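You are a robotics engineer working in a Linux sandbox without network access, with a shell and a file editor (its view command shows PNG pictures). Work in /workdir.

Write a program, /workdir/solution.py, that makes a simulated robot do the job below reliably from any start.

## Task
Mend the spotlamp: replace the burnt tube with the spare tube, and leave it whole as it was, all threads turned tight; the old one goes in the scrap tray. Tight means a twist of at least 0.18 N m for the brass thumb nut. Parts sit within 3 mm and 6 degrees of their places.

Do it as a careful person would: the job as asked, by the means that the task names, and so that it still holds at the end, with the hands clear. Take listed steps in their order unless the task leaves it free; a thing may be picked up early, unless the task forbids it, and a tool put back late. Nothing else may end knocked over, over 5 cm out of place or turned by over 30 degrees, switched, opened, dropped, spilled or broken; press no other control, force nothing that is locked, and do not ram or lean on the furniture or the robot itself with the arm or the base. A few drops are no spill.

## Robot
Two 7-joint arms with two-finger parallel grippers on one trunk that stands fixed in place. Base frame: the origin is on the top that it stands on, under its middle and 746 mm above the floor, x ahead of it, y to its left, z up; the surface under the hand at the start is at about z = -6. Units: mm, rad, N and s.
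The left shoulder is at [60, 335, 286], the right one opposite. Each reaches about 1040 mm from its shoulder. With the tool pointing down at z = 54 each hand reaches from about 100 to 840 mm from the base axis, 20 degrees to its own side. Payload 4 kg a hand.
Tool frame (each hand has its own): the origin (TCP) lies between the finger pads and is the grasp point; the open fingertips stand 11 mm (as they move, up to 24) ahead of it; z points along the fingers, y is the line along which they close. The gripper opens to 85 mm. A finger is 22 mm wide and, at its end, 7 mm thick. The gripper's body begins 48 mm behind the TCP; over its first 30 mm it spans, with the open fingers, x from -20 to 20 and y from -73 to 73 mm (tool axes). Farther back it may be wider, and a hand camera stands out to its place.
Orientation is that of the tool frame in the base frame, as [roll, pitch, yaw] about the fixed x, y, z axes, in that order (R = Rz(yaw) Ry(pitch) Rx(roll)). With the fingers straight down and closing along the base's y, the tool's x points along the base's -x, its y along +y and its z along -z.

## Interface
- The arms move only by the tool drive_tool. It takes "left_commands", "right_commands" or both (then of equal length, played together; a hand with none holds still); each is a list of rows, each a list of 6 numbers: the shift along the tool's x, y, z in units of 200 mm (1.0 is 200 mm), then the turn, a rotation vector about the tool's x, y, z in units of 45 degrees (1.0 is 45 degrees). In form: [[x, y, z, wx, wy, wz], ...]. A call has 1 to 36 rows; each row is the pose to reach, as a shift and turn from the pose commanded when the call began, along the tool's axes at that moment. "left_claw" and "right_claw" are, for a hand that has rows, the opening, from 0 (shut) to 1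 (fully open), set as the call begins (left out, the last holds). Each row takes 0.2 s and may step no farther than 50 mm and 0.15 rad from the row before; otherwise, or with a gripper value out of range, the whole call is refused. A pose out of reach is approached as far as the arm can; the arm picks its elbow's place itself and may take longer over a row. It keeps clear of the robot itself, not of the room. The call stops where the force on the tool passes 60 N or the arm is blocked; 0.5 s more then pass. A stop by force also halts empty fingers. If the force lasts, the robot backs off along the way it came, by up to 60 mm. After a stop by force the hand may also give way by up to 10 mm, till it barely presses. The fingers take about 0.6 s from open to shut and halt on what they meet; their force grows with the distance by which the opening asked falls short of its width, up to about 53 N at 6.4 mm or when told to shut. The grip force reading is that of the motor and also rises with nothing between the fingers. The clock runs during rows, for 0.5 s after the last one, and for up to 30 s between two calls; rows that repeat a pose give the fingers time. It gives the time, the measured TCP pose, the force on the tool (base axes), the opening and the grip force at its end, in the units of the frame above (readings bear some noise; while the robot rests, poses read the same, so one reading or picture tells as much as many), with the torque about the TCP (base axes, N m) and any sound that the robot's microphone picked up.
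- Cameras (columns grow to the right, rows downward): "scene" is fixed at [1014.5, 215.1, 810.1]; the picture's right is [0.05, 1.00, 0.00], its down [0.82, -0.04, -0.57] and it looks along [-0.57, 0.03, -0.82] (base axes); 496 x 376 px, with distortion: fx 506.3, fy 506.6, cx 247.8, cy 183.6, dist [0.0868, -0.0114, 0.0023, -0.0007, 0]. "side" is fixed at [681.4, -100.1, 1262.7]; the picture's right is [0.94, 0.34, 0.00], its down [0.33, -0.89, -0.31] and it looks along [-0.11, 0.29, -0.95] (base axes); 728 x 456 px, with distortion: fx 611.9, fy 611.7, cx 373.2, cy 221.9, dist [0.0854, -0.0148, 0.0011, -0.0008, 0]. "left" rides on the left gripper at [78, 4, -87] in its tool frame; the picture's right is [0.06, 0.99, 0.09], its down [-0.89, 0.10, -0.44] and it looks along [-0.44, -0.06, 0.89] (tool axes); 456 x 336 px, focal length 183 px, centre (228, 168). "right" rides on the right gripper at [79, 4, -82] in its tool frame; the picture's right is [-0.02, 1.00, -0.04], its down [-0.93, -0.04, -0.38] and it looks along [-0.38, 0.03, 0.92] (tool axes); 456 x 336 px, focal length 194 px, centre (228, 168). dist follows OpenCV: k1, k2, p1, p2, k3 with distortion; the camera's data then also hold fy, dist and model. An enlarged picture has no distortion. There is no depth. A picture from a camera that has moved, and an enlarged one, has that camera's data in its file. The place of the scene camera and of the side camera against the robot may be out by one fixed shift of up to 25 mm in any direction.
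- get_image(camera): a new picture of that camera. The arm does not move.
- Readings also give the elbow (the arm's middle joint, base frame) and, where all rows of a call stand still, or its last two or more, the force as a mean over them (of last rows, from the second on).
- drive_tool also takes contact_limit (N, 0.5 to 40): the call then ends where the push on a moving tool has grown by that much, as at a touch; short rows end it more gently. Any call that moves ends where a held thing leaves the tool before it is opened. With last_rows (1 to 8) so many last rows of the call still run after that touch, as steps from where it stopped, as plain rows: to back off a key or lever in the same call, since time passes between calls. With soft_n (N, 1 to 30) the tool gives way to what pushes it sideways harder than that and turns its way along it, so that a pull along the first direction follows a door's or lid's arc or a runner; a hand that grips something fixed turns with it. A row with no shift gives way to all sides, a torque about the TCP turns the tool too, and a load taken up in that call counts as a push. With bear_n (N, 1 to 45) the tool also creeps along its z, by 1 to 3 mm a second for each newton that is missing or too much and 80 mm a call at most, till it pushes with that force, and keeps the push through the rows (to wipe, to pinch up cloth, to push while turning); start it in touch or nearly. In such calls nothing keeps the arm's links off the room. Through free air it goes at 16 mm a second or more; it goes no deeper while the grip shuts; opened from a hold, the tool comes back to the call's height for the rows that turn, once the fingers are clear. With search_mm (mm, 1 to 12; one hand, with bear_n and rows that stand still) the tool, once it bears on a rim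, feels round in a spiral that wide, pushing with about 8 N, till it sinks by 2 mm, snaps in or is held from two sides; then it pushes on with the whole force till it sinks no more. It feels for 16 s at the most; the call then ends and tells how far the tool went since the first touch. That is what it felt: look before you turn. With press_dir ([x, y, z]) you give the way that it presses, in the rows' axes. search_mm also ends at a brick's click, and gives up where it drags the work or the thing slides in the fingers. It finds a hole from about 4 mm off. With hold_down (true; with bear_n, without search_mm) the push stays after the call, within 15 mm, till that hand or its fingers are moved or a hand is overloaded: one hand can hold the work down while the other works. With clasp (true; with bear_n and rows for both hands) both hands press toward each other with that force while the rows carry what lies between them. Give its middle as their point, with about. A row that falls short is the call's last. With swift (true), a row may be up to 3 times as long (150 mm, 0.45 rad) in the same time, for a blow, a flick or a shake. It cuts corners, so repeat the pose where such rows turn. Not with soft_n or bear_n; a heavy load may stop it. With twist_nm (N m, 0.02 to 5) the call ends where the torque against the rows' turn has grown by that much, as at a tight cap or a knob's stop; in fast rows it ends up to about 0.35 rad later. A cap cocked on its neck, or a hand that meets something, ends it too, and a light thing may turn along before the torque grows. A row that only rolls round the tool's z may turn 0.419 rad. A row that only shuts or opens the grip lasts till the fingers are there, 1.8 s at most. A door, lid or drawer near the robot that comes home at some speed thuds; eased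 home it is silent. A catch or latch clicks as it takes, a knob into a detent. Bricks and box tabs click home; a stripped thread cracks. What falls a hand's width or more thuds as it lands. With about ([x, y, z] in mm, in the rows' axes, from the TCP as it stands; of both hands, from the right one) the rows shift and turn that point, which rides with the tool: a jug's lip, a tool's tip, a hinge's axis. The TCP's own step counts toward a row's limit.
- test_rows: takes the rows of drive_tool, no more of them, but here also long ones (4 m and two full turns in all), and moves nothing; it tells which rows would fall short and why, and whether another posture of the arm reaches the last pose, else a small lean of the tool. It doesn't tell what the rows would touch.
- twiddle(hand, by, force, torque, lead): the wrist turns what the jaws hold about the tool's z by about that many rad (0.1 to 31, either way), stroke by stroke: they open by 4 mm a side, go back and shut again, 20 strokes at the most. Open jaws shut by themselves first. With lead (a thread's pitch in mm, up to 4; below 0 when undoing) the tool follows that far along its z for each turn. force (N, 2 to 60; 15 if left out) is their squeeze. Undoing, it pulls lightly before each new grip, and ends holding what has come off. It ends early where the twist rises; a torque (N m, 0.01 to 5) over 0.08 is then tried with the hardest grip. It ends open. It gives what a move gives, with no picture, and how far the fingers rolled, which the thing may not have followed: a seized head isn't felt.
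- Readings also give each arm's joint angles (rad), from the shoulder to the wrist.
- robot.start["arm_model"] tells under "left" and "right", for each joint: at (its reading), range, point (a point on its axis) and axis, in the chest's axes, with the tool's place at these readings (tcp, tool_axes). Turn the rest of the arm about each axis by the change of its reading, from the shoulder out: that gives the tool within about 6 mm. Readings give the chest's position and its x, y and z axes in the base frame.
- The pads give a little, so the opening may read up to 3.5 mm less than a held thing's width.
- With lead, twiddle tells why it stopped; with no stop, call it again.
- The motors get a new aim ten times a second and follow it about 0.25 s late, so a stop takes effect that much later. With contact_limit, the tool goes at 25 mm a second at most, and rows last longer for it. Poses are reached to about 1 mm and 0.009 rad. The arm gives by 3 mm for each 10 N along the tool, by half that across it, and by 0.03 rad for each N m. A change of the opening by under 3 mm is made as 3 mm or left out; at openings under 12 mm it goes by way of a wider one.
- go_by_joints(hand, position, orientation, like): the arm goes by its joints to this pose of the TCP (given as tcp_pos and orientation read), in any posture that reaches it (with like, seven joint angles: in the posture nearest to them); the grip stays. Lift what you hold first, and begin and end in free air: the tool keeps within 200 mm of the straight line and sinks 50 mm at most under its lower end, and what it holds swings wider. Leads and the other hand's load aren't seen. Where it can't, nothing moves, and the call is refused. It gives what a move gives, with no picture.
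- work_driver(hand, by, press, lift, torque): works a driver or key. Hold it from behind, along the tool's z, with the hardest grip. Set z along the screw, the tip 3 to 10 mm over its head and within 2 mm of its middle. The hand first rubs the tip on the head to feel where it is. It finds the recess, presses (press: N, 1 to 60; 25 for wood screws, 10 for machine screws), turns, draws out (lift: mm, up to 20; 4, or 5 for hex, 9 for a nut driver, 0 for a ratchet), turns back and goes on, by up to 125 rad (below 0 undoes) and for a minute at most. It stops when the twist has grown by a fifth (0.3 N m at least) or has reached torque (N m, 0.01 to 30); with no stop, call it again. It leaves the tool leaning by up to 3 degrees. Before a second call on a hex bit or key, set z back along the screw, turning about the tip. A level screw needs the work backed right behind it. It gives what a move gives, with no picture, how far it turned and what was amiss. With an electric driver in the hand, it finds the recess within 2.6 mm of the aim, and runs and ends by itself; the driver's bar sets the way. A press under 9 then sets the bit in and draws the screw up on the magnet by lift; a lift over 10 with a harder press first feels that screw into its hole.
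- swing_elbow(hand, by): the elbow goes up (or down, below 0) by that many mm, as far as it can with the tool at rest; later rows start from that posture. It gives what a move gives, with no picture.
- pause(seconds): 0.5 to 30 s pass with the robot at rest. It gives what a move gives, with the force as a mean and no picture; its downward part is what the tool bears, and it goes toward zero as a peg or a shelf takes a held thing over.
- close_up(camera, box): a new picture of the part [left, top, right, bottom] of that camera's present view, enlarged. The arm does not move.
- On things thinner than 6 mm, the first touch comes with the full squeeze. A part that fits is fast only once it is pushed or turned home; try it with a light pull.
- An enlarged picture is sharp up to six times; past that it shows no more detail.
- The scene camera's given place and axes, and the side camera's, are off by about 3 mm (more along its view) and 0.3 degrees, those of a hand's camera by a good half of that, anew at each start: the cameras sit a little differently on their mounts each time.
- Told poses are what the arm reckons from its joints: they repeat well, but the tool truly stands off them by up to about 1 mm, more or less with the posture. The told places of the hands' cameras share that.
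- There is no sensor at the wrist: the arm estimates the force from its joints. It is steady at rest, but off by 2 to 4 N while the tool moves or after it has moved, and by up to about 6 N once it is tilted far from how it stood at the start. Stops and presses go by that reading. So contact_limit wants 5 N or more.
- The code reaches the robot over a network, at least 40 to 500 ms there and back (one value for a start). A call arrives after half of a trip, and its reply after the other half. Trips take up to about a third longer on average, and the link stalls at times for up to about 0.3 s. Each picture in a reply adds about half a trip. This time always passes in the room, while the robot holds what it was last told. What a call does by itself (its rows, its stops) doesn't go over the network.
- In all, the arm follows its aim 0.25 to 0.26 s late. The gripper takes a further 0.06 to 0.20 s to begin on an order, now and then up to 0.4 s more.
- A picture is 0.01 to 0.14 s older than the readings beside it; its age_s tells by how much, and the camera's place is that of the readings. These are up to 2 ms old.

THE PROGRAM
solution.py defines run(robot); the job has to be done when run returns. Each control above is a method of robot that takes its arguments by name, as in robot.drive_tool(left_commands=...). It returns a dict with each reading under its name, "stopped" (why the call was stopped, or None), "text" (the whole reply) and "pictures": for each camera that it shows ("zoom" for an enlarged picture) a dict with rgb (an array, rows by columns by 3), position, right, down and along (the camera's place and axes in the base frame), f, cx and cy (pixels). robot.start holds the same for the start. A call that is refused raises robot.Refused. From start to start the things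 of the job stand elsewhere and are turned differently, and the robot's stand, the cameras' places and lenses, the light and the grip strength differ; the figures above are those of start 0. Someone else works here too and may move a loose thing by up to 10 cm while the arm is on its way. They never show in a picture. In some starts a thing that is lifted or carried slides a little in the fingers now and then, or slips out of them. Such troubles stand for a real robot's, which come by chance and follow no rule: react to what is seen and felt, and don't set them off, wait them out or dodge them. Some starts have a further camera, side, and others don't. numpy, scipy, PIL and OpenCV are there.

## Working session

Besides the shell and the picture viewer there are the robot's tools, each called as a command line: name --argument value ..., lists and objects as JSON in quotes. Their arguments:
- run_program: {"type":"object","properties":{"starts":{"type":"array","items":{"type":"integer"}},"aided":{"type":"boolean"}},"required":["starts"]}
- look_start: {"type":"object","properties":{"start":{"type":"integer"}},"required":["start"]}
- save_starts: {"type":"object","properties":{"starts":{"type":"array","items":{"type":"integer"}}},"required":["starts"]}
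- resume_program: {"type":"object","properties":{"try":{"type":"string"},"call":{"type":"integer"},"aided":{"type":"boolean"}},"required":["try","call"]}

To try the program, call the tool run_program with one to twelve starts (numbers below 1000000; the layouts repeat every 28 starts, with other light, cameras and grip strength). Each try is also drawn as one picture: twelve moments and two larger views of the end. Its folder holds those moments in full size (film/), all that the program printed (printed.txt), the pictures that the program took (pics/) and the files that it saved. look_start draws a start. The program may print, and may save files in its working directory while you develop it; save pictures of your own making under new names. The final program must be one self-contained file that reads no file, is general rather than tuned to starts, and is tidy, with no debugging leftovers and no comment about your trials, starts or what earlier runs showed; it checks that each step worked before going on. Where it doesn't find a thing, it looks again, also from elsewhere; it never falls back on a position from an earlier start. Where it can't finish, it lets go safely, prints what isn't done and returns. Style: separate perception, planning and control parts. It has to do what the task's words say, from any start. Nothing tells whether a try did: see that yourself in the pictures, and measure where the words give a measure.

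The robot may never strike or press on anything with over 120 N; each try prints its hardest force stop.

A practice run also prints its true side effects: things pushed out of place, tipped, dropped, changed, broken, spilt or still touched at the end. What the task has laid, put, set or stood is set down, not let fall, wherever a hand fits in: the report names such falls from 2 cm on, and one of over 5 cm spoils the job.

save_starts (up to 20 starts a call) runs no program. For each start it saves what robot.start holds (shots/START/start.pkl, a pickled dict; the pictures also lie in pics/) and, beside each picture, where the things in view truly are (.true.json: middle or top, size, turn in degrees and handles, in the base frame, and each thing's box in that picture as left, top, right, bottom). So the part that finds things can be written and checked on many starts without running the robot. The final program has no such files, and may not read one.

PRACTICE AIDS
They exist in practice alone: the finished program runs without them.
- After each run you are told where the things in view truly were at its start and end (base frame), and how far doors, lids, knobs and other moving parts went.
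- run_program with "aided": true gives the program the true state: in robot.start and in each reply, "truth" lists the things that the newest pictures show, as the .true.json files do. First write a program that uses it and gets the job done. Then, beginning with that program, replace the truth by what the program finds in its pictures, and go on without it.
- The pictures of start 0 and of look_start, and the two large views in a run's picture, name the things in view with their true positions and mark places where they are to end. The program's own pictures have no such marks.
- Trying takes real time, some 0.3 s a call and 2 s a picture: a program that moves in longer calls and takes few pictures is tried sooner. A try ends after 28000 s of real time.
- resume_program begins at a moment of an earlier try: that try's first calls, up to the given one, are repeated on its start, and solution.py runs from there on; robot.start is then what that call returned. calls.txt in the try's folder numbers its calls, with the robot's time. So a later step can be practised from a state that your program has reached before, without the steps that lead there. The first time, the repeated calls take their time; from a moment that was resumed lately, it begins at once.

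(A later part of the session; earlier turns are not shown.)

```bash
cd /workdir && cat src/c_shapes.py && sed -n 1,420p src/h_job.py
```

```text
# ======================================================================================
# Perception: the lamp's parts. x runs from stud to stud; one scale factor sizes them all.
# ======================================================================================

STUD_X, STUD_TOP, STUD_RADIUS, HOLE_RADIUS = 86.7, 81., 2.6, 3.5
PLATE_X, BASE_X, BASE_Y, BLOCK_TOP = 96.3, 98., 56., 48.5
SEAT_Y, SEAT_Z = (-32.2, 0., 32.2), 39.5
TUBE_RADIUS, TUBE_HALF, BAND_X = 7.4, 72., 49.2
NUT_RADIUS, NUT_HEIGHT, NUT_SEAT, PITCH = 11.5, 14.9, 69.7, 1.
TRAY_X, TRAY_Y, TRAY_TOP, TRAY_FLOOR = 88.8, 42., 27., 3.5
BOARD_WIDTH, BOARD_HEIGHT = 480., 305.   # the most that a standing leaflet measures


def plate_shape(half_width, window, foot, top):
    shape = Shape()
    shape.walls((-PLATE_X, -half_width, foot), (PLATE_X, half_width, top), crease=True)
    shape.walls((-window[0], -window[1], foot), (*window, top), inward=True, crease=True, foot=top - foot > 8)
    for s in (-1, 1):
        shape.ring((s * STUD_X, 0, top), HOLE_RADIUS)
        shape.solid((s * window[0], -half_width, foot), (s * PLATE_X, half_width, top))
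        shape.solid((-PLATE_X, s * window[1], foot), (PLATE_X, s * half_width, top))
    return shape


def screen_shape():
    shape = plate_shape(52, (63.5, 45), 0, 6)
    for low, high in ((52, 56.7), (-56.7, -52)):
        shape.walls((-14.5, low, 0), (14.5, high, 22), foot=False)
        shape.solid((-14.5, low, 0), (14.5, high, 22))
    return shape


def grille_shape(foot=0.):
    shape = plate_shape(50.4, (65.8, 45), foot, foot + 4.2)
    shape.walls((-26, -3.4, foot + 20.7), (26, 3.4, foot + 27.6))
    shape.solid((-26, -3.4, foot + 20.7), (26, 3.4, foot + 27.6))
    for x in np.linspace(-52.3, 52.3, 8):
        shape.rod((x, -42, foot + 2.4), (x, 42, foot + 2.4), 1., 10)
    return shape


def add_studs(shape, foot):
    for x in (-STUD_X, STUD_X):
        shape.rod((x, 0, foot + 2), (x, 0, STUD_TOP - 2), STUD_RADIUS, 12)
        shape.ring((x, 0, STUD_TOP - 0.8), STUD_RADIUS, other_face=1, crease=False)
        shape.ring((x, 0, STUD_TOP), STUD_RADIUS - 0.75)
    return shape


def tube_shape(rings):
    shape = Shape()
    shape.rod((-54, 0, 0), (54, 0, 0), TUBE_RADIUS, 30)
    for s in (-1, 1):
        for x in rings:
            shape.ring((s * x, 0, 0), TUBE_RADIUS - 0.15, EX, face=1, other_face=1)
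        shape.ring((s * 63.8, 0, 0), TUBE_RADIUS - 0.15, EX, face=s * EX, other_face=1, crease=False)
    return shape


def housing_shape():
    shape = Shape()
    for s in (-1, 1):
        low, high = sorted((s * 64.6, s * 92.8))
        shape.walls((low, -46.3, 24), (high, 46.3, BLOCK_TOP), foot=False, crease=True)
        shape.solid((low, -46.3, 24), (high, 46.3, BLOCK_TOP))
        shape.line((-62, s * 47.7, 24.5), (62, s * 47.7, 24.5))
    shape.walls((-BASE_X, -BASE_Y, 0.8), (BASE_X, BASE_Y, 24.5))
    return add_studs(shape, BLOCK_TOP + 5)


def nut_shape():
    shape = Shape()
    shape.ring((0, 0, NUT_HEIGHT - 0.2), 3., count=48)
    shape.ring((0, 0, NUT_HEIGHT - 0.7), NUT_RADIUS, count=60, other_face=1, crease=False)
    shape.ring((0, 0, 3.8), NUT_RADIUS, count=60, face=-UP, other_face=1, crease=False)
    return shape


def tray_shape():
    shape = Shape()
    for s in (-1, 1):
        shape.line((8 - TRAY_X, s * TRAY_Y, TRAY_TOP), (TRAY_X - 8, s * TRAY_Y, TRAY_TOP))
        for start, end in ((8 - TRAY_Y, TRAY_Y - 9), (9 - TRAY_Y, TRAY_Y - 8)):
            shape.line((s * TRAY_X, start, TRAY_TOP), (s * TRAY_X, end, TRAY_TOP))
    return shape


def colour_masks(rgb, view):
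    """Which of these pixels of a view have each of the colours that matter here."""
    hsv = cv2.cvtColor(np.asarray(rgb, np.float32).reshape(-1, 1, 3), cv2.COLOR_RGB2HSV)
    hue, saturation, value = np.moveaxis(hsv.reshape(np.shape(rgb)), -1, 0)
    red, green, blue = np.moveaxis(rgb / view.white, -1, 0)   # thin bands look faint, so the cast is taken out
    lit = value > 25
    return {"gold": (hue > 35) & (hue < 66) & (saturation > 0.45) & (value > 45),
            "brassy": (hue > 30) & (hue < 78) & (saturation > 0.15) & lit,   # gold, also where it glares
            "red": ((hue > 340) | (hue < 19)) & (saturation > 0.33) & lit,
            "purple": (hue > 235) & (hue < 305) & (saturation > 0.15) & lit,
            "blue": (blue > 1.07 * np.maximum(red, green) + 0.035) & (green > 0.94 * red),
            "pale": (value > 0.6 * view.light) & (saturation < 0.35),
            "dark": (value < 0.72 * view.light) & ((saturation < 0.3) | ~lit)}


def mirrored(xs, ys, z):
    return np.array([(s * x, y, z) for s in (-1, 1) for x in xs for y in ys], float)


@dataclass(eq=False)
class Kind:
    """What a part looks like and how it is held."""
    shape: Shape
    half: tuple                   # half its length and width
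    top: float                    # the height of its main edges over its origin
    colour: str
    marks: np.ndarray             # points that have that colour
    pinch: tuple = (0., 0., 0.)   # where the fingertips go
    width: float = 0.             # its width there
    seat: float = 0.              # the height of its origin in the lamp
    rest: float = 0.              # and on the table
    play: tuple = (15, 15, 8, 0.1, 0.1, 0.2)     # how far it may lie off a guess
    slack: tuple = (6, 1, 4, 0.1, 0.15, 0.02)    # how far it may shift in the fingers
    least: float = 0.72                          # the share of its edges that has to show

    @property
    def round(self):
        return self.half[0] == self.half[1]

    @property
    def tubular(self):
        return self.rest > 0

    def corners(self, start=-1., end=1.):
        """The corners of its top between two shares of its half length."""
        return np.array([(x * self.half[0], y * self.half[1], self.top) for x in (start, end) for y in (-1, 1)])


END_BAR = (70, 76, 82, 90), (-40, -25, -12, 12, 25, 40)
HOUSING = Kind(housing_shape(), (BASE_X, BASE_Y), BLOCK_TOP, "pale", mirrored(*END_BAR, BLOCK_TOP),
               play=LYING, least=0.64)
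RETAINER = Kind(plate_shape(52.3, (64.7, 44), 0, 11.2), (PLATE_X, 53), 11.2, "dark", mirrored(*END_BAR, 11.2),
                pinch=(0, 48.15, 1.5), width=8.3, seat=BLOCK_TOP)
SCREEN = Kind(screen_shape(), (PLATE_X, 57), 6, "purple", mirrored(*END_BAR, 6),
              pinch=(0, 54.35, 8.5), width=4.7, seat=59.8)
GRILLE = Kind(grille_shape(), (PLATE_X, 51), 4.2, "dark", mirrored((9, 15, 19, 23), (0,), 26),
              pinch=(0, 0, 11), width=6.8, seat=65.5)
SPARE = Kind(tube_shape((47, 51.4, 56.2)), (TUBE_HALF, 8), 0, "blue", mirrored((48.4, 49.2, 50), (-3, 0, 3), 6.6),
             pinch=(0, 0, -6), width=2 * TUBE_RADIUS, seat=SEAT_Z, rest=TUBE_RADIUS,
             play=(15, 15, 12, FIXED, 0.15, 0.2), slack=(6, 1, 4, FIXED, 0.15, 0.02))
BURNT = replace(SPARE, shape=tube_shape((25.3, 56.2)), colour="dark", marks=mirrored((32, 40, 48), (-3, 0, 3), 6.6),
                play=(15, 15, 0.5, FIXED, 0.005, 0.2), slack=(6, 1, 0.3, FIXED, 0.01, 0.02))
NUT = Kind(nut_shape(), (NUT_RADIUS, NUT_RADIUS), NUT_HEIGHT, "brassy", mirrored((5, 7, 9), (-4, 0, 4), NUT_HEIGHT),
           pinch=(0, 0, 3), width=2 * NUT_RADIUS, seat=NUT_SEAT,
           play=(15, 15, 0.3, FIXED, FIXED, FIXED), slack=(4, 1, 0.3, FIXED, FIXED, FIXED))
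TRAY = Kind(tray_shape(), (TRAY_X, TRAY_Y), TRAY_TOP, "red", mirrored((20, 45, 70), (-38, 38), 24),
            play=(15, 15, 3, FIXED, FIXED, 0.2))
SHUT_LAMP = grille_shape(GRILLE.seat)
STUDS = add_studs(Shape(), NUT_SEAT)


# ======================================================================================
# Control: getting to know the place
# ======================================================================================

HIGH = 370.   # a height of the TCP from which the hand clears all that stands on the table
MOUNT_PLAY = (2, 2, 6, 0.004, 0.004, 0.004)


def rise(hand):
    hand.travel(Pose(at_height(hand.pose.p, max(HIGH, hand.pose.p[2])), hand.pose.R))
    if hand.contorted:
        hand.straighten()


def park(hand):
    """Take an arm out of the other one's way."""
    rest = SHOULDERS[hand.side] * (1, 1.5, 1) + (230, 0, 130)
    rise(hand)
    hand.travel(Pose(rest, tool_axes(azimuth(hand.side, rest) + 2 * np.sign(hand.wrist))))


def lamp_guesses(robot, hands, pictures):
    """Where the lamp may be: by the pictures at hand, then with the arms aside, then from the hands."""
    def guesses(views):
        return [pose for pose in guess_lamps(views) if pose.p[0] > 200 and norm(pose.p) < 900][:2]

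    yield from guesses([View(picture) for picture in pictures.values()])
    for hand in hands.values():
        park(hand)
    fixed = [camera for camera in robot.start["pictures"] if camera not in hands]
    yield from guesses([View(robot.get_image(camera=camera)["pictures"][camera]) for camera in fixed])
    for hand, share in product(hands.values(), (1., 0.2)):
        point = vec(520, share * SHOULDERS[hand.side][1], 0)
        take_over(hands, hand.side).travel(hand.viewpoint(point, 460, azimuth(hand.side, point)))
        yield from guesses([hand.look_wide()])


def take_over(hands, side):
    """Get one hand ready high over the table, with the other one parked."""
    for hand in hands.values():
        if hand.side != side:
            park(hand)
    rise(hands[side])
    return hands[side]


def sight_lamp(robot, hands, pictures):
    """Find the lamp; returns the hand that is to do the job, a first fit and the view that gave it."""
    for guess in lamp_guesses(robot, hands, pictures):
        hand = take_over(hands, choose_side(guess))
        top = guess((0, 0, NUT_SEAT))
        hand.travel(hand.viewpoint(top, 360, azimuth(hand.side, top) + np.copysign(2.2, hand.wrist)))
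        view = hand.look(top, 150)
        fit = fit_shut_lamp(guess, view)
        trace("sight", guess.p, fit.pose.p, fit.scale, fit.support)  # DEV
        if fit.support > 0.55:
            return hand, fit, view
    raise Trouble("the lamp is not to be found")


def look_round(hand, top):
    """Pairs of pictures all round the lamp, and of the table between the lamp and the robot."""
    way, near, pairs = np.sign(hand.wrist), at_height(0.55 * top, top[2]), [hand.look_in_depth()]
    for point, angle in ((near, 0.8), (top + 110 * towards(azimuth(hand.side, top)), 0.), (near, -0.8), (top, -2.2)):
        hand.travel(hand.viewpoint(point, 370, azimuth(hand.side, point) + way * angle))
        pairs.append(hand.look_in_depth())
    return pairs


def calibrate(hand, bench, fit, views):
    """Look at the lamp from four sides; from that, its pose and size and the error of the hand's camera."""
    top, way = fit.pose((0, 0, NUT_SEAT * fit.scale)), np.sign(hand.wrist)
    out = azimuth(hand.side, top)
    views = views + [hand.look(top, 120)]
    rise(hand)
    for angle, lean in ((2.3, way * towards(out)), (0.78, towards(out - np.pi / 2)),
                        (-0.78, -way * towards(out)), (-2.3, np.zeros(3))):
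        poses = [hand.viewpoint(top, 175, out + way * angle, size * lean) for size in (0.3, 0., -0.3)]
        hand.travel(max(poses, key=lambda pose: min(bench.clearance(pose), 30)))
        views += [hand.look(fit.pose((GRILLE.corners(*span) + GRILLE.seat * UP) * fit.scale), 8)
                  for span in ((-1, -0.3), (0.3, 1))]
    for reach in (7, 3):
        fit = fit_shape(SHUT_LAMP, fit.pose, fit.scale, views, (15, 15, 15, FIXED, FIXED, 0.2), reach,
                        stretch=0.05, mount_play=MOUNT_PLAY)
    trace("lamp", SHUT_LAMP, fit.pose, fit, 1, views); trace(fit.scale, views[0].mount)  # DEV
    if fit.support < 0.72:
        raise Trouble("the pictures of the lamp do not agree")
    hand.mount = views[0].mount
    return fit


# ======================================================================================
# Control: finding, taking and putting parts
# ======================================================================================

@dataclass(eq=False)
class Part:
    name: str
    kind: Kind
    fitted: bool = False      # whether it sits in the lamp
    seat: tuple = (0., 0.)    # where it belongs there
    raised: float = 0.        # how far a nut stands over that on its thread
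    pose: Pose = None         # where it was last seen or left
    aside: Pose = None        # its place on the table while the lamp is open


class Fitter:
    """The working hand's skills. Each checks its outcome and raises Trouble where that is amiss."""

    def __init__(self, hand, bench, lamp, parts):
        self.hand, self.bench, self.lamp, self.scale, self.parts = hand, bench, lamp, bench.scale, parts
        self.table = lamp.p[2]
        self.busy = None   # the part that is being handled, till it lies where it should
        self.held = None   # its pose in the tool's frame, while the fingers have it

    def seat_of(self, part, z=None):
        z = part.kind.seat + part.raised if z is None else z
        return Pose(self.lamp(vec(*part.seat, z) * self.scale), self.lamp.R)

    def set_lamp(self, pose):
        """Take the lamp to stand level on the table under this pose."""
        self.lamp = level(at_height(pose.p, self.table), pose.yaw)

    def within_lamp(self, point):
        """Whether a point lies in the lamp's solid base, where no loose part can be."""
        return point[2] < self.table + 20 and self.bench.by_lamp(self.lamp, 5, point)

    def holds(self, kind):
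        return abs(self.hand.opening - kind.width * self.scale) < 2.4 and self.hand.reading("grasp_force") > 5

    def balls(self):
        """Balls in the tool's frame that cover the hand and what it holds."""
        if self.held is None:
            return np.vstack([HAND_BALLS, OPEN_FINGER_BALLS])
        kind = self.busy.kind
        rim = np.vstack([kind.corners(-share, share) for share in (1, 0.33)]) * (1, 1, 0) * self.scale
        return np.vstack([HAND_BALLS, np.c_[self.held(rim), np.full(len(rim), kind.rest)]])

    def fly(self, target, opening=None):
        """Go to a pose over and round what stands on the table."""
        hand, stride = self.hand, 45 if self.held is None else 30
        if hand.contorted and (self.held is None or abs(hand.shoulder) > 2.9):
            rise(hand)
        path = self.bench.route(hand.wrist, hand.pose, target, self.balls(), self.lamp, stride)
        gap = min(self.bench.clearance(pose, self.balls()) for pose in path); gap < 20 and trace("GAP", gap)  # DEV
        hand.follow(path, opening)

    # ---- looking

    def go_over(self, point, distance, headings=(), slant=0.25):
        """Put the camera over a point, at one of the headings if any are given. False if there is no room."""
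        hand, bench, balls = self.hand, self.bench, self.balls()

        def cost(pose):
            too_low = max(bench.safe_height(pose, balls, self.lamp) - 12 - pose.p[2], 0)
            return bench.awkwardness(pose) + norm(pose.p - point) + 300 * norm(pose.R[:2, 2]) + 30 * too_low

        headings = headings or azimuth(hand.side, point) + np.arange(-2, 2.1, 0.5)
        tool = min((hand.viewpoint(point, distance + extra, heading, slant=slant)
                    for heading, extra in product(headings, (0, 25, 50, 80, 120))), key=cost)
        if bench.clearance(tool) < 0:
            return False
        self.fly(tool, WIDE_OPEN if self.held is None else None)
        return True

    def pictures_of(self, kind, pose):
        spans = [(-1, 1)] if kind.round or kind is TRAY else [(-1, -0.2), (0.2, 1)]
        views = [self.hand.look(pose(kind.corners(*span) * self.scale)) for span in spans]
        if self.held is not None:
            load = self.busy.kind
            size = vec(*load.half, load.rest) * self.scale + 1.5
            for view in views:
                view.covers.append((self.hand.pose * self.held, [(-size, size + load.top * self.scale * UP)]))
        return views

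    def guesses(self, part):
        """Where a part may be: where it was, then wherever pictures from farther and farther off show one."""
        kind, hand = part.kind, self.hand
        out = azimuth(hand.side, self.lamp.p)
        feet = [self.table + (kind.seat if part.fitted else kind.rest) * self.scale]
        outlooks = [(self.lamp.p + 210 * towards(out + angle), 430, both_ways(out + angle), 380)
                    for angle in (0, 1, -1)]
        outlooks.append((0.55 * self.lamp.p, 430, (), 380))
        if part.pose is not None:
            yield part.pose.unrolled()
            outlooks = [(part.pose.p, 270, (), 150), (part.pose.p, 400, both_ways(out + 1.5), 300)] + outlooks
            if part is self.busy and self.bench.by_lamp(self.lamp, 100, part.pose.p):
                feet += [self.table + z * self.scale for z in (kind.seat, kind.seat + 14)]
        twins = [other.pose for other in self.parts if other is not part and other.kind is kind and other.pose]
        for centre, distance, headings, radius in outlooks:
            if self.go_over(centre, distance, headings):
                view = hand.look_wide()
                for foot in feet:
                    places = guess_places(kind, self.scale, view, foot, centre, radius)
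                    yield from [pose for pose in places if all(apart(pose.p, twin.p) > 15 for twin in twins)][:2]

    def locate(self, part, headings=()):
        """Measure where a part lies now; returns the pictures that show it."""
        kind = part.kind
        slant = max((kind.half[0] * self.scale + 10) / 175 - self.hand.foresight, 0.25)
        for guess, aside in zip(self.guesses(part), cycle((0., 0.3, 0.15))):   # from changing angles, against glare
            outlook = (150, headings, aside) if kind.round else (175, headings or both_ways(guess.yaw), slant + aside)
            if self.go_over(guess((0, 0, kind.top * self.scale)), *outlook):
                views = self.pictures_of(kind, guess)
                pose = recognise(kind, guess, self.scale, views)
                if pose is not None and (part.fitted or not self.within_lamp(pose.p)):
                    part.pose = pose.facing((part.pose or pose).R[:, 0])
                    return views
        raise Trouble(f"the {part.name} is not to be found")

    def locate_lamp(self, topmost, by_studs, headings):
        """Measure the lamp by its topmost part and, where they are bare, more closely by its studs."""
        topmost.pose = self.seat_of(topmost)
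        views = self.locate(topmost, headings)
        self.set_lamp(topmost.pose)
        if by_studs:
            self.lamp = self.measure_studs((-STUD_X, STUD_X)) or self.lamp
        for part in self.parts:
            if part.fitted and part is not topmost:
                part.pose = self.seat_of(part)
        return views

    def measure_studs(self, ends):
        """The lamp's pose by the tops of one stud or both, if they show where they should."""
        views = [self.hand.look(self.lamp(vec(x, 0, STUD_TOP) * self.scale)) for x in ends]
        play = (3, 3, 0.1, FIXED, FIXED, 0.03 if len(ends) > 1 else FIXED)
        fit = max((fit_shape(STUDS, self.lamp.shifted(offset), self.scale, views, play, 1.)
                   for offset in product((0, -1.2, 1.2), (0, -1.2, 1.2), (0,))), key=lambda f: f.snugness)
        trace("studs", STUDS, self.lamp, fit, fit.snugness, views)  # DEV
        return fit.pose if fit.snugness > 0.35 else None

    def check_hold(self):
        """See how the part lies in the fingers now."""
        hand, kind = self.hand, self.busy.kind
        if not self.holds(kind):
            raise Trouble(f"the {self.busy.name} has left the fingers")
        guess, tips = hand.pose * self.held, hand.pose((0, 0, 18))
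        facing, pivot = guess.facing(hand.pose.R[:, 0]), guess.inverse()(tips)
        views = [hand.look(facing(kind.corners(*span) * self.scale), 14)
                 for span in ([(-1, 1)] if kind.round else [(-1, 0.2), (0.5, 1)])]
        pose = recognise(kind, guess, self.scale, views, kind.slack, pivot, tries=250)
        if pose is None:
            raise Trouble(f"the {self.busy.name} does not show in the fingers as it should")
        trace("held", (hand.pose.inverse() * pose).p - self.held.p, np.degrees(turn_of(hand.pose.R.T @ pose.R @ self.held.R.T)))  # DEV
        self.held = hand.pose.inverse() * pose

    # ---- taking and putting

    def reach_for(self, part, tool):
        """Bring the open fingers round a part, with a last look that it still lies there."""
        hand, kind = self.hand, part.kind
        gap = (3 if part.fitted else TUBE_GAP) if kind.tubular else 7
        way = tool.R[:, 2]
        self.fly(tool.shifted(-32 * way), kind.width * self.scale + 2 * gap)
        hand.trim(tool.shifted(-32 * way), [(0, 0, 20)], 0.7, 4)
        views = self.pictures_of(kind, part.pose)
        seen = recognise(kind, part.pose, self.scale, views, (4, 4, 0.3) + (FIXED,) * 3, least=0.5)
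        if seen is None or apart(seen.p, part.pose.p) > 3:
            raise Trouble(f"the {part.name} is no longer where it was")
        if self.press_on(tool, way, 0.) > 3.5:
            self.bench.snags.append(tool)
            raise Trouble(f"the fingers met something on their way to the {part.name}")
        hand.trim(tool.shifted(way * min((hand.pose.p - tool.p) @ way, 0)), [(0, 0, 20)], 0.5, 6)

    def press_on(self, tool, way, beyond, stride=4.):
        """Go toward a pose, and a little beyond it, till the tool bears. Returns how far short it ends."""
        hand, short = self.hand, (tool.p - self.hand.pose.p) @ way
        for _ in range(4):
            slow = min(short + beyond, 2 * beyond)
            hand.slide(way, [(short + beyond - slow, stride), (slow, 1.)])
            before, short = short, (tool.p - hand.pose.p) @ way
            if self.held is not None and not self.holds(self.busy.kind):
                raise Trouble(f"the {self.busy.name} has left the fingers")
            if short < 2 or before - short < 1.5:
                break
            stride = 1.5
        trace("short", short, (hand.pose.p - tool.p)[:2])  # DEV
        return short

    def drag(self, target):
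        """Slide the lamp over the table by the part that lies between the open fingers."""
        hand, opening = self.hand, self.hand.opening
        step, in_hand = hand.pose.inverse() * target, hand.pose.inverse() * self.lamp
        hand.set_fingers(0)
        hand.drive([step.part_way(share) for share in np.linspace(0, 1, 24)], contact_limit=25)
        self.set_lamp(hand.pose * in_hand)
        hand.set_fingers(opening)
        self.back_off()

    def grip_for(self, part, goal):
        return self.bench.choose_grip(part.kind, part.pose, goal, self.lamp)

    def take(self, part, grip):
        """Pick a part up and lift it clear of the studs."""
        hand, kind = self.hand, part.kind
        self.reach_for(part, part.pose * grip)
        hand.set_fingers(kind.width * self.scale - 4 if kind.tubular else 0)
        if not self.holds(kind):
            raise Trouble(f"the fingers missed the {part.name}")
        self.lift(part, hand.pose.inverse() * part.pose)

    def lift(self, part, held):
        """Raise a part till it is free; if it hangs askew and binds, set it level again."""
        self.busy, self.held, part.fitted = part, held, False
        hand, start = self.hand, self.hand.pose * held
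        on_studs = self.bench.by_lamp(self.lamp, 0, start.p) and not part.kind.tubular
        free = max(self.table + STUD_TOP * self.scale + 6, start.p[2] + 8) if on_studs else start.p[2] + 22
        for _ in range(4):
            stopped = hand.slide(UP, [(free - (hand.pose * self.held).p[2], 5)], 10)
            if self.holds(part.kind) and not stopped:
                return
            self.check_hold()
            hanging = hand.pose * self.held
            if on_studs and hanging.tilt > 0.05:
                hand.travel(level(at_height(start.p, hanging.p[2]), start.yaw) * self.held.inverse(), stride=2)
        self.put_down_here()
        raise Trouble(f"the {part.name} sticks")

    def put_down_here(self):
        if not self.hand.slide(-UP, [(self.hand.pose.p[2] - self.table, 3)], 10):
            raise Trouble(f"the {self.busy.name} cannot be set down here")
        self.let_go()

    def bring_over(self, goal, height):
        """Carry the held part over its goal and see how it is held; returns the tool's pose at the goal."""
        kind = self.busy.kind
        self.fly(self.bench.choose_put(kind, self.held, goal, self.lamp)[0].shifted(height * UP))
        self.check_hold()
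        return self.bench.choose_put(kind, self.held, goal, self.lamp)[0]

    def set_down(self, place):
        """Lower the held part onto a place and let go of it, unless something is in the way there."""
        tool = self.bring_over(place, 46)
        self.hand.travel(tool.shifted(36 * UP), stride=8)
        sag = 12 * abs(tool.R[2, 1])   # a tool that leans sideways lands on its lower finger, which sinks as it opens
        if self.press_on(tool, -UP, 7., 5.) > 7 + sag:
            self.hand.travel(tool.shifted(46 * UP), stride=8)
            return False
        if sag > 1.5:
            self.hand.travel(self.hand.pose.shifted(sag * UP))
        self.let_go()
        return True

    def let_go(self, gap=6.):
        hand, part = self.hand, self.busy
        part.pose, self.held = hand.pose * self.held, None
        hand.set_fingers(part.kind.width * self.scale + 2 * gap)
        self.back_off()

    def back_off(self):
        self.hand.travel(self.hand.pose * Pose(-30 * UP, np.eye(3)), stride=10)

    def lay_aside(self):
        """Lay the held part at its place on the table, or at another if that one is taken."""
        part = self.busy
        others = [(other.kind, pose) for other in self.parts if other is not part
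                  for pose in [other.aside if other.fitted else other.pose] if pose is not None]
        if part.aside is not None and self.bench.by_lamp(self.lamp, 20, part.aside(part.kind.corners())).any():
            part.aside = None
        for _ in range(3):
            part.aside = part.aside or self.bench.lay_out([part.kind], self.lamp, others)[0]
            if self.set_down(part.aside):
                self.busy = None
                return
            others.append((NUT, part.aside))
            part.aside = None
        raise Trouble(f"there is no free place for the {part.name}")

    def recover(self):
        """After a mishap, get the hand empty and the part in hand, or astray on the lamp, onto the table."""
        hand, part = self.hand, self.busy
        if self.held is not None and self.holds(part.kind):
            self.lift(part, self.held)
            return self.lay_aside()
        if self.held is not None:
            lost, self.held = hand.pose * self.held, None
            ground = part.kind.seat if self.bench.by_lamp(self.lamp, 0, lost.p) else part.kind.rest
            part.pose = level(at_height(lost.p, self.table + ground * self.scale), lost.yaw)
        hand.set_fingers(hand.opening + 8)
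        self.back_off()
        if part is not None:
            self.locate(part)
            if part.kind is NUT and norm(part.pose.p - self.seat_of(part).p) < 12:
                part.fitted, part.raised = True, THREAD
            elif part.pose.p[2] > self.table + 25:
                self.take(part, self.grip_for(part, part.aside or self.seat_of(part)))
                self.lay_aside()
        self.busy = None


# ======================================================================================
# Control: the job
# ======================================================================================

TRIES = 5
SEATED_TWIST = 0.13      # N m: far more than a free nut takes
TIGHT_TWISTS = (0.32, 0.26, 0.21)
MOST_TWIST = 0.7
HARD_TURN = 0.36         # rad: from seated to well beyond tight
NUT_PILOT = 6.           # how far a nut drops onto its stud before the threads meet
THREAD = STUD_TOP - NUT_PILOT - NUT_SEAT


class Job:
    def __init__(self, robot):
        self.robot, self.fitter = robot, None
        self.mishaps = Trouble, robot.Refused, ValueError, IndexError   # the last two: nothing to fit in a picture
        self.home = self.place = None   # where the lamp stood at first, and where it is kept during the work
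        self.hands = {side: Hand(robot, side) for side in SHOULDERS}
        self.pictures = robot.start["pictures"]
        self.running_twist = 0.045   # N m: where a spinning nut is stopped; too little to turn the lamp along
        self.bearing = 0             # N: the push on a nut that the lamp has needed to stay put in a hard turn
        self.nuts = [Part("far thumb nut", NUT, True, (STUD_X, 0)), Part("near thumb nut", NUT, True, (-STUD_X, 0))]
        self.grille, self.screen = Part("safety grille", GRILLE, True), Part("filter screen", SCREEN, True)
        self.retainer = Part("tube retainer", RETAINER, True)
        self.plates = [self.grille, self.screen, self.retainer]
        self.housing, self.tray = Part("lamp housing", HOUSING, True), Part("scrap tray", TRAY)
        self.burnt, self.spare = Part("burnt tube", BURNT, True), Part("spare tube", SPARE)

    def steps(self):
```

```bash
cd /workdir && sed -n 420,810p src/h_job.py
```

```text
    def steps(self):
        """What is to be done, in order, as (words, method, arguments)."""
        return [("find the lamp, the spare tube and the scrap tray", self.survey),
                *((f"take off the {nut.name}", self.undo_nut, nut) for nut in self.nuts),
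                *((f"take off the {plate.name}", self.lift_off, plate) for plate in self.plates),
                ("put the burnt tube in the scrap tray", self.scrap_burnt),
                ("fit the spare tube", self.fit_spare),
                *((f"put back the {plate.name}", self.put_back, plate) for plate in self.plates[::-1]),
                *((f"screw the {nut.name} tight", self.do_up_nut, nut) for nut in self.nuts),
                ("leave the lamp where it stood", self.leave_lamp)]

    def persist(self, step, *arguments):
        """Do a step, with new tries after mishaps. Returns whether it got done."""
        for attempt in range(TRIES):
            try:
                if attempt and self.fitter:
                    self.fitter.recover()
                step(*arguments)
                return True
            except self.mishaps as trouble:
                print(f"Setback: {trouble}.")
                trace("SETBACK", trouble)  # DEV
        return False

    def withdraw(self):
        """Set down what the hand still holds, open it and take it clear of the work."""
        fitter = self.fitter
        if fitter is None:
            return
        hand = fitter.hand
        with suppress(*self.mishaps):
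            if fitter.held is not None:
                fitter.lay_aside()
        with suppress(*self.mishaps):
            if fitter.held is not None:
                fitter.put_down_here()
            hand.set_fingers(hand.opening + 6)
            rise(hand)

    def locate_lamp(self, headings=()):
        topmost = next(part for part in self.plates + [self.housing] if part.fitted)
        by_studs = self.spare.fitted and not any(nut.fitted for nut in self.nuts)
        return self.fitter.locate_lamp(topmost, by_studs, headings)

    def place_lamp(self, tolerance=15.):
        """Measure the shut lamp; where the work has shifted it, slide it back by the grille's handle."""
        fitter, grille, corners = self.fitter, self.grille, HOUSING.corners()
        for leeway in (0, 9, 25):
            self.locate_lamp()
            if norm(fitter.lamp(corners) - self.place(corners), axis=1).max() < tolerance + leeway:
                return
            way_back = self.place * fitter.lamp.inverse()
            trace("slide back", fitter.lamp.p - self.place.p, np.degrees(way_back.yaw))  # DEV
            fitter.reach_for(grille, grille.pose * fitter.grip_for(grille, way_back * grille.pose))
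            fitter.drag(way_back * fitter.hand.pose)
        raise Trouble("the lamp does not slide back to its place")

    def survey(self):
        pictures, self.pictures, self.fitter = self.pictures, {}, None
        hand, fit, view = sight_lamp(self.robot, self.hands, pictures)
        pairs = look_round(hand, fit.pose((0, 0, NUT_SEAT)))
        hand.light = np.median([pair[0].light for pair in pairs])
        fit = calibrate(hand, Bench(hand.side, pairs, fit.pose, fit.scale), fit, [view])
        for view in sum(pairs, ()):
            view.remount(hand.mount)
        lamp = self.home = self.place = level(fit.pose.p, fit.pose.yaw).facing(fit.pose.p - SHOULDERS[hand.side])
        bench = Bench(hand.side, pairs, lamp, fit.scale)
        self.fitter = Fitter(hand, bench, lamp, [*self.plates, *self.nuts, self.burnt, self.spare, self.tray])
        for part in (self.spare, self.tray):
            self.fitter.locate(part)
        obstacles = [(part.kind, part.pose) for part in (self.spare, self.tray)]
        on_table = [self.grille, self.screen, *self.nuts]
        for part, place in zip(on_table, bench.lay_out([part.kind for part in on_table], lamp, obstacles)):
            part.aside = place
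        trace("aside", [(p.aside.p[:2].round(), round(np.degrees(p.aside.yaw))) for p in on_table], "tall", bench.tall.n)  # DEV

    def grasp_nut(self, nut):
        """Bring the open fingers round a nut on its stud; if the arm barely reaches it, draw the lamp nearer."""
        fitter, hand = self.fitter, self.fitter.hand
        self.place_lamp()
        for _ in range(5):
            fitter.locate(nut)
            if apart(nut.pose.p, fitter.seat_of(nut).p) > 5:
                raise Trouble("the lamp has been moved")
            tool = level(nut.pose.p, hand.heading) * grip_on(NUT, fitter.scale, 0.)
            fitter.reach_for(nut, tool)
            excess = stretch_to(hand.side, tool.shifted(12 * UP)) - EASY_REACH
            if excess < 10:
                return
            fitter.drag(hand.pose.shifted(-min(excess, 30) * towards(azimuth(hand.side, tool.p))))
            self.locate_lamp()
            self.place = fitter.lamp
        raise Trouble(f"the {nut.name} is out of reach")

    def stand_over(self, nut, least_rise=0.):
        """Set the open hand upright round a nut on its stud, with its wrist clear of the stops."""
        fitter, hand = self.fitter, self.fitter.hand
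        lowest = (fitter.seat_of(nut, NUT_SEAT) * grip_on(NUT, fitter.scale, 0.)).p[2]
        point = at_height(nut.pose.p, np.clip(hand.pose.p[2], lowest + least_rise, lowest + THREAD + 2))
        upright = Pose(point, tool_axes(hand.heading + np.clip(hand.wrist, -2.2, 2.2) - hand.wrist))
        hand.travel(upright)
        hand.trim(upright, [(0, 0, 20), (0, 0, -40)], 0.6, 5)

    def spin_nut(self, nut, by, twist):
        """Turn a nut by finger strokes. Returns whether they met that twist, and how far they turned."""
        fitter = self.fitter
        self.stand_over(nut)
        ended, rolled = fitter.hand.twiddle(by, twist)
        nut.raised = np.clip(nut.raised - rolled * PITCH / (2 * np.pi), 0, THREAD + 2)
        if "nothing" in ended or "left the" in ended:
            fitter.busy, nut.fitted = nut, False
            raise Trouble(f"the {nut.name} has left the fingers")
        if apart(fitter.hand.pose.p, nut.pose.p) > 4.5:   # the strokes give way sideways, and a light lamp goes along
            fitter.set_lamp(fitter.lamp.shifted(fitter.hand.pose.p - nut.pose.p))
            nut.pose = fitter.seat_of(nut)
        return "torque asked for" in ended, rolled

    def try_nut(self, nut, way, twist, turns):
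        """Try a nut by short turns: does it hold against that twist, drag the lamp along, or give?"""
        self.watch_lamp(nut)
        for _ in range(turns):
            if self.spin_nut(nut, 0.15 * way, twist)[0]:
                return "holds"
            if self.lamp_follows(nut):
                self.bearing = max(self.bearing, 10)
                return "drags"
        return "gives"

    def lamp_follows(self, nut):
        return abs(self.watch_lamp(nut) or 0.) > 0.045

    def run_nut(self, nut, way):
        """Spin a free nut along its thread. Returns whether it came to where it turns no further."""
        gone = 0.
        for _ in range(24):
            met, rolled = self.spin_nut(nut, 16. * way, self.running_twist)
            gone += abs(rolled)
            if self.fitter.holds(NUT) or gone > 80:
                break
            stuck = met and abs(rolled) < 0.15
            if met and way < 0 and (self.lamp_follows(nut) or stuck and nut.raised > 2.5):
                return True
            if stuck:
                if self.try_nut(nut, way, SEATED_TWIST, 3) != "gives":
                    return True
                self.running_twist = min(self.running_twist + 0.01, 0.08)
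        return False

    def watch_lamp(self, nut):
        """From the hand round a nut, see how far the lamp has turned about its stud. None if it does not show."""
        fitter, hand = self.fitter, self.fitter.hand
        seat, stud, views = fitter.seat_of(self.grille), vec(*nut.seat, 0) * fitter.scale, [hand.look()]

        def best(starts, reach):
            fits = (fit_shape(GRILLE.shape, start, fitter.scale, views, (4, 4, 1, 0.01, 0.01, 0.1), reach, stud)
                    for start in starts)
            return max(fits, key=lambda f: f.support + f.snugness - apart(f.pose(stud), hand.pose.p) / 120)

        fit = best([seat.turned(angle * UP, seat(stud)) for angle in np.linspace(-0.5, 0.5, 21)], 5.)
        fit = best([fit.pose.shifted(offset) for offset in product((0, -5, 5), (0, -5, 5), (0,))], 2.5)
        trace("watch", GRILLE, seat, fit, fit.snugness, views)  # DEV
        if fit.support < 0.56:
            return None
        fitter.set_lamp(fit.pose)
        nut.pose = fitter.seat_of(nut)
        return wrap(fit.pose.yaw - seat.yaw)

    def wrench_nut(self, nut, way):
        """Give a seated nut a hard turn, bearing down as much as the lamp needs to stay put. Returns how far it got."""
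        hand, turned, slid, slip = self.fitter.hand, 0., 0., 0.
        self.stand_over(nut, 3.)
        hand.set_fingers(0)
        while turned < HARD_TURN and slid < 0.2:
            if self.bearing and (slip > 0.04 or not turned):
                hand.drive([STILL] * 6, bear_n=self.bearing)
                self.watch_lamp(nut)
            hand.roll(0.1 * way, 0.03)
            slip = abs(self.watch_lamp(nut) or 0.)
            turned, slid = turned + 0.1 - slip, slid + slip
            if slip > 0.04:
                self.bearing = min(self.bearing + 7, 26)
        hand.ease()
        trace("wrench", turned, slid, self.bearing)  # DEV
        return turned

    def measure_rise(self, nut):
        """Leave a nut on its stud and see, from aslant and from above, how far it stands over the grille."""
        fitter = self.fitter
        fitter.back_off()
        nut.pose = fitter.seat_of(nut)
        views = fitter.pictures_of(NUT, nut.pose) + fitter.locate(nut)
        pose = recognise(NUT, nut.pose, fitter.scale, views, (3, 3, 4) + (FIXED,) * 3, least=0.6) or nut.pose
        nut.raised = np.clip(pose.p[2] - fitter.seat_of(nut, NUT_SEAT).p[2], 0, THREAD + 2)
        trace("raised", nut.raised)  # DEV

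    def free_nut(self, nut):
        """A nut that was let go at the very end of its thread binds; a turn in and out in one grip frees it."""
        hand = self.fitter.hand
        hand.travel(Pose(hand.pose.p, tool_axes(hand.heading - hand.wrist - 1.2)))
        hand.set_fingers(0)
        self.watch_lamp(nut)
        for by in [0.4] * 3 + [-0.4] * 11:
            hand.roll(by)
            slid = self.watch_lamp(nut)
            if slid is None or abs(slid) > 0.12 or abs(hand.twist) > MOST_TWIST:
                return hand.set_fingers(hand.opening + 10)

    def undo_nut(self, nut):
        fitter = self.fitter
        if not nut.fitted:
            return
        self.grasp_nut(nut)
        for _ in range(7):
            if fitter.holds(NUT) or not self.run_nut(nut, -1):
                break
            if nut.raised < 2.5:
                self.wrench_nut(nut, -1)
            else:
                self.free_nut(nut)
        if not fitter.holds(NUT):
            self.measure_rise(nut)
            raise Trouble(f"the {nut.name} did not come off")
        fitter.lift(nut, grip_on(NUT, fitter.scale, 0.).inverse())
        seat = fitter.seat_of(self.grille)
        grille = recognise(GRILLE, seat, fitter.scale, fitter.pictures_of(GRILLE, seat))
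        if grille is not None and grille(vec(*nut.seat, 0))[2] > seat.p[2] + 5 and grille.tilt > 0.025:
            fitter.put_down_here()
            fitter.busy, nut.fitted = None, True
            raise Trouble(f"the lamp comes up with the {nut.name}")
        fitter.lay_aside()

    def lift_off(self, plate):
        fitter = self.fitter
        if plate.fitted:
            if plate is self.retainer:   # it goes on top of the grille, which saves room
                fitter.locate(self.grille)
                under = self.grille.pose
                plate.aside = level(at_height(under.p, fitter.table + GRILLE.top * fitter.scale), under.yaw)
            if plate is self.grille:
                self.place_lamp()
            else:
                self.locate_lamp()
            fitter.take(plate, fitter.grip_for(plate, plate.aside or fitter.seat_of(plate)))
            fitter.lay_aside()

    def scrap_burnt(self):
        fitter, burnt, tray = self.fitter, self.burnt, self.tray

        def bed():
            height = fitter.table + (TRAY_FLOOR + TUBE_RADIUS) * fitter.scale
            return level(at_height(tray.pose.p, height), tray.pose.yaw)

        if burnt.fitted:
            views = self.locate_lamp()
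            seat = burnt_seat(fitter.lamp, fitter.scale, views)
            if seat is None:
                raise Trouble("none of the tubes looks burnt")
            burnt.seat = self.spare.seat = (0., seat)
            burnt.pose = fitter.seat_of(burnt)
        else:
            fitter.locate(burnt)
        fitter.take(burnt, fitter.grip_for(burnt, bed()))
        fitter.locate(tray)
        if not fitter.set_down(bed()):
            raise Trouble("something is in the way in the scrap tray")
        burnt.pose = bed()
        fitter.locate(burnt)
        fitter.locate(tray)
        ends = bed().inverse()(burnt.pose(BURNT.corners() * fitter.scale)) / fitter.scale
        if (np.abs(ends) > (TRAY_X + 3, TRAY_Y + 3, 11)).any():
            raise Trouble("the burnt tube does not lie in the scrap tray")
        fitter.busy = None

    def lower_into(self, tool, above, span):
        """From just over what it must pass, lower the held part till it bears. Returns how far short that is."""
        fitter, hand = self.fitter, self.fitter.hand
        hand.travel(tool.shifted(above * UP), stride=5)
        hand.trim(tool.shifted(above * UP), fitter.held([(span, 0, 0), (-span, 0, 0)]), 0.4)
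        return fitter.press_on(tool, -UP, 5., 2.)

    def check_seated(self, part):
        """Let go of a part that feels home, and see that it is."""
        fitter = self.fitter
        fitter.let_go(2.5 if part.kind.tubular else 6.)
        fitter.locate(part)
        ends = vec(part.kind.half[0], 0, 0) * [[1], [-1]] if part.kind.tubular else part.kind.corners()
        off = norm(part.pose.facing(fitter.lamp.R[:, 0])(ends) - fitter.seat_of(part)(ends), axis=1).max()
        trace("off", off)  # DEV
        if off > 2.8:
            raise Trouble(f"the {part.name} lies {off:.0f} mm off its seat")
        fitter.busy, part.fitted = None, True

    def fit_spare(self):
        fitter, spare = self.fitter, self.spare
        fitter.locate(spare)
        fitter.take(spare, fitter.grip_for(spare, fitter.seat_of(spare)))
        self.locate_lamp()
        above = (BLOCK_TOP - SEAT_Z + TUBE_RADIUS) * fitter.scale + 2
        for nudge in (0., -0.7, 0.7):
            fitter.bring_over(fitter.seat_of(spare), above + 40)
            views = fitter.pictures_of(HOUSING, fitter.lamp)
            lamp = recognise(HOUSING, fitter.lamp, fitter.scale, views, least=0.55)
            if lamp is None:
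                raise Trouble("the lamp has been moved")
            fitter.lamp = lamp
            goal = fitter.seat_of(spare).shifted(nudge * lamp.R[:, 0])
            if self.lower_into(fitter.bench.choose_put(SPARE, fitter.held, goal, lamp)[0], above, TUBE_HALF) < 2.5:
                return self.check_seated(spare)
            fitter.lift(spare, fitter.held)
        raise Trouble("the spare tube does not go into its seat")

    def put_back(self, plate):
        """Lower a plate over the studs. They are measured with the hand turned as it will be, so its errors cancel."""
        fitter = self.fitter
        fitter.locate(plate)
        grip = fitter.grip_for(plate, fitter.seat_of(plate))
        self.locate_lamp([(fitter.seat_of(plate) * grip).yaw])
        goal, above = fitter.seat_of(plate), (STUD_TOP - plate.kind.seat) * fitter.scale + 2.5
        fitter.take(plate, grip)
        for nudge in (0 * EY, EY, -EY, EX, -EX):
            tool = fitter.bring_over(goal.shifted(1.3 * goal.R @ nudge), above + 24)
            if abs(self.lower_into(tool, above, STUD_X)) < 2.5:
                return self.check_seated(plate)
            fitter.lift(plate, fitter.held)
        raise Trouble(f"the {plate.name} does not go onto the studs")

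    def start_nut(self, nut):
        """Set a nut on its stud, so far that the threads meet."""
        fitter, hand = self.fitter, self.fitter.hand
        self.place_lamp()
        nut.pose = level(at_height(nut.pose.p, fitter.table), 0.)
        fitter.locate(nut)
        fitter.take(nut, fitter.grip_for(nut, fitter.seat_of(nut)))
        for slant in (0., 0.2, 0., 0.35):
            fitter.go_over(fitter.seat_of(nut, STUD_TOP).p, 150, slant=slant)
            lamp = fitter.measure_studs(nut.seat[:1])
            if lamp is None:
                self.locate_lamp()
                continue
            fitter.lamp = lamp
            tool = fitter.bring_over(fitter.seat_of(nut, STUD_TOP - NUT_PILOT), NUT_PILOT + 26)
            if NUT_PILOT - 2 < self.lower_into(tool, NUT_PILOT + 2.5, 0.) < NUT_PILOT + 4:
                hand.drive([STILL] * 2, bear_n=8, search_mm=3)
            short = hand.pose.p[2] - tool.p[2]
            if fitter.holds(NUT) and -2.5 < short <= NUT_PILOT - 2:
                nut.fitted, nut.raised, nut.pose = True, THREAD + min(short, 1), hand.pose * fitter.held
                fitter.busy = fitter.held = None
                return hand.ease()
            fitter.lift(nut, fitter.held)
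        raise Trouble(f"the {nut.name} does not go onto its stud")

    def tighten_nut(self, nut):
        """Tighten a seated nut to the most that the pads will pass on, or by a hard turn if the lamp would follow."""
        for twist, turns in zip(TIGHT_TWISTS, (4, 2, 3)):
            outcome = "drags" if self.bearing else self.try_nut(nut, 1, twist, turns)
            if outcome != "gives":
                return outcome == "holds" or self.wrench_nut(nut, 1) > HARD_TURN / 2 or self.bearing > 20
        return False

    def do_up_nut(self, nut):
        """Screw a nut down from the start of its thread, tighten it and see that it lies on the grille."""
        if nut.raised > 2.5:
            self.undo_nut(nut)
        if nut.fitted:
            self.grasp_nut(nut)
        else:
            self.start_nut(nut)
        tight = self.run_nut(nut, 1) and nut.raised < 2.5 and self.tighten_nut(nut)
        self.measure_rise(nut)
        if not tight or nut.raised > 3.5:
            raise Trouble(f"the {nut.name} did not come tight on the grille")

    def leave_lamp(self):
        self.place = self.home
        self.place_lamp(5.)


def run(robot):
    job = Job(robot)
    steps = job.steps()
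    while steps and job.persist(*steps[0][1:]):
        steps.pop(0)
    job.withdraw()
    print("Not done: " + "; ".join(step[0] for step in steps) + "." if steps else "The spotlamp is mended.")
```

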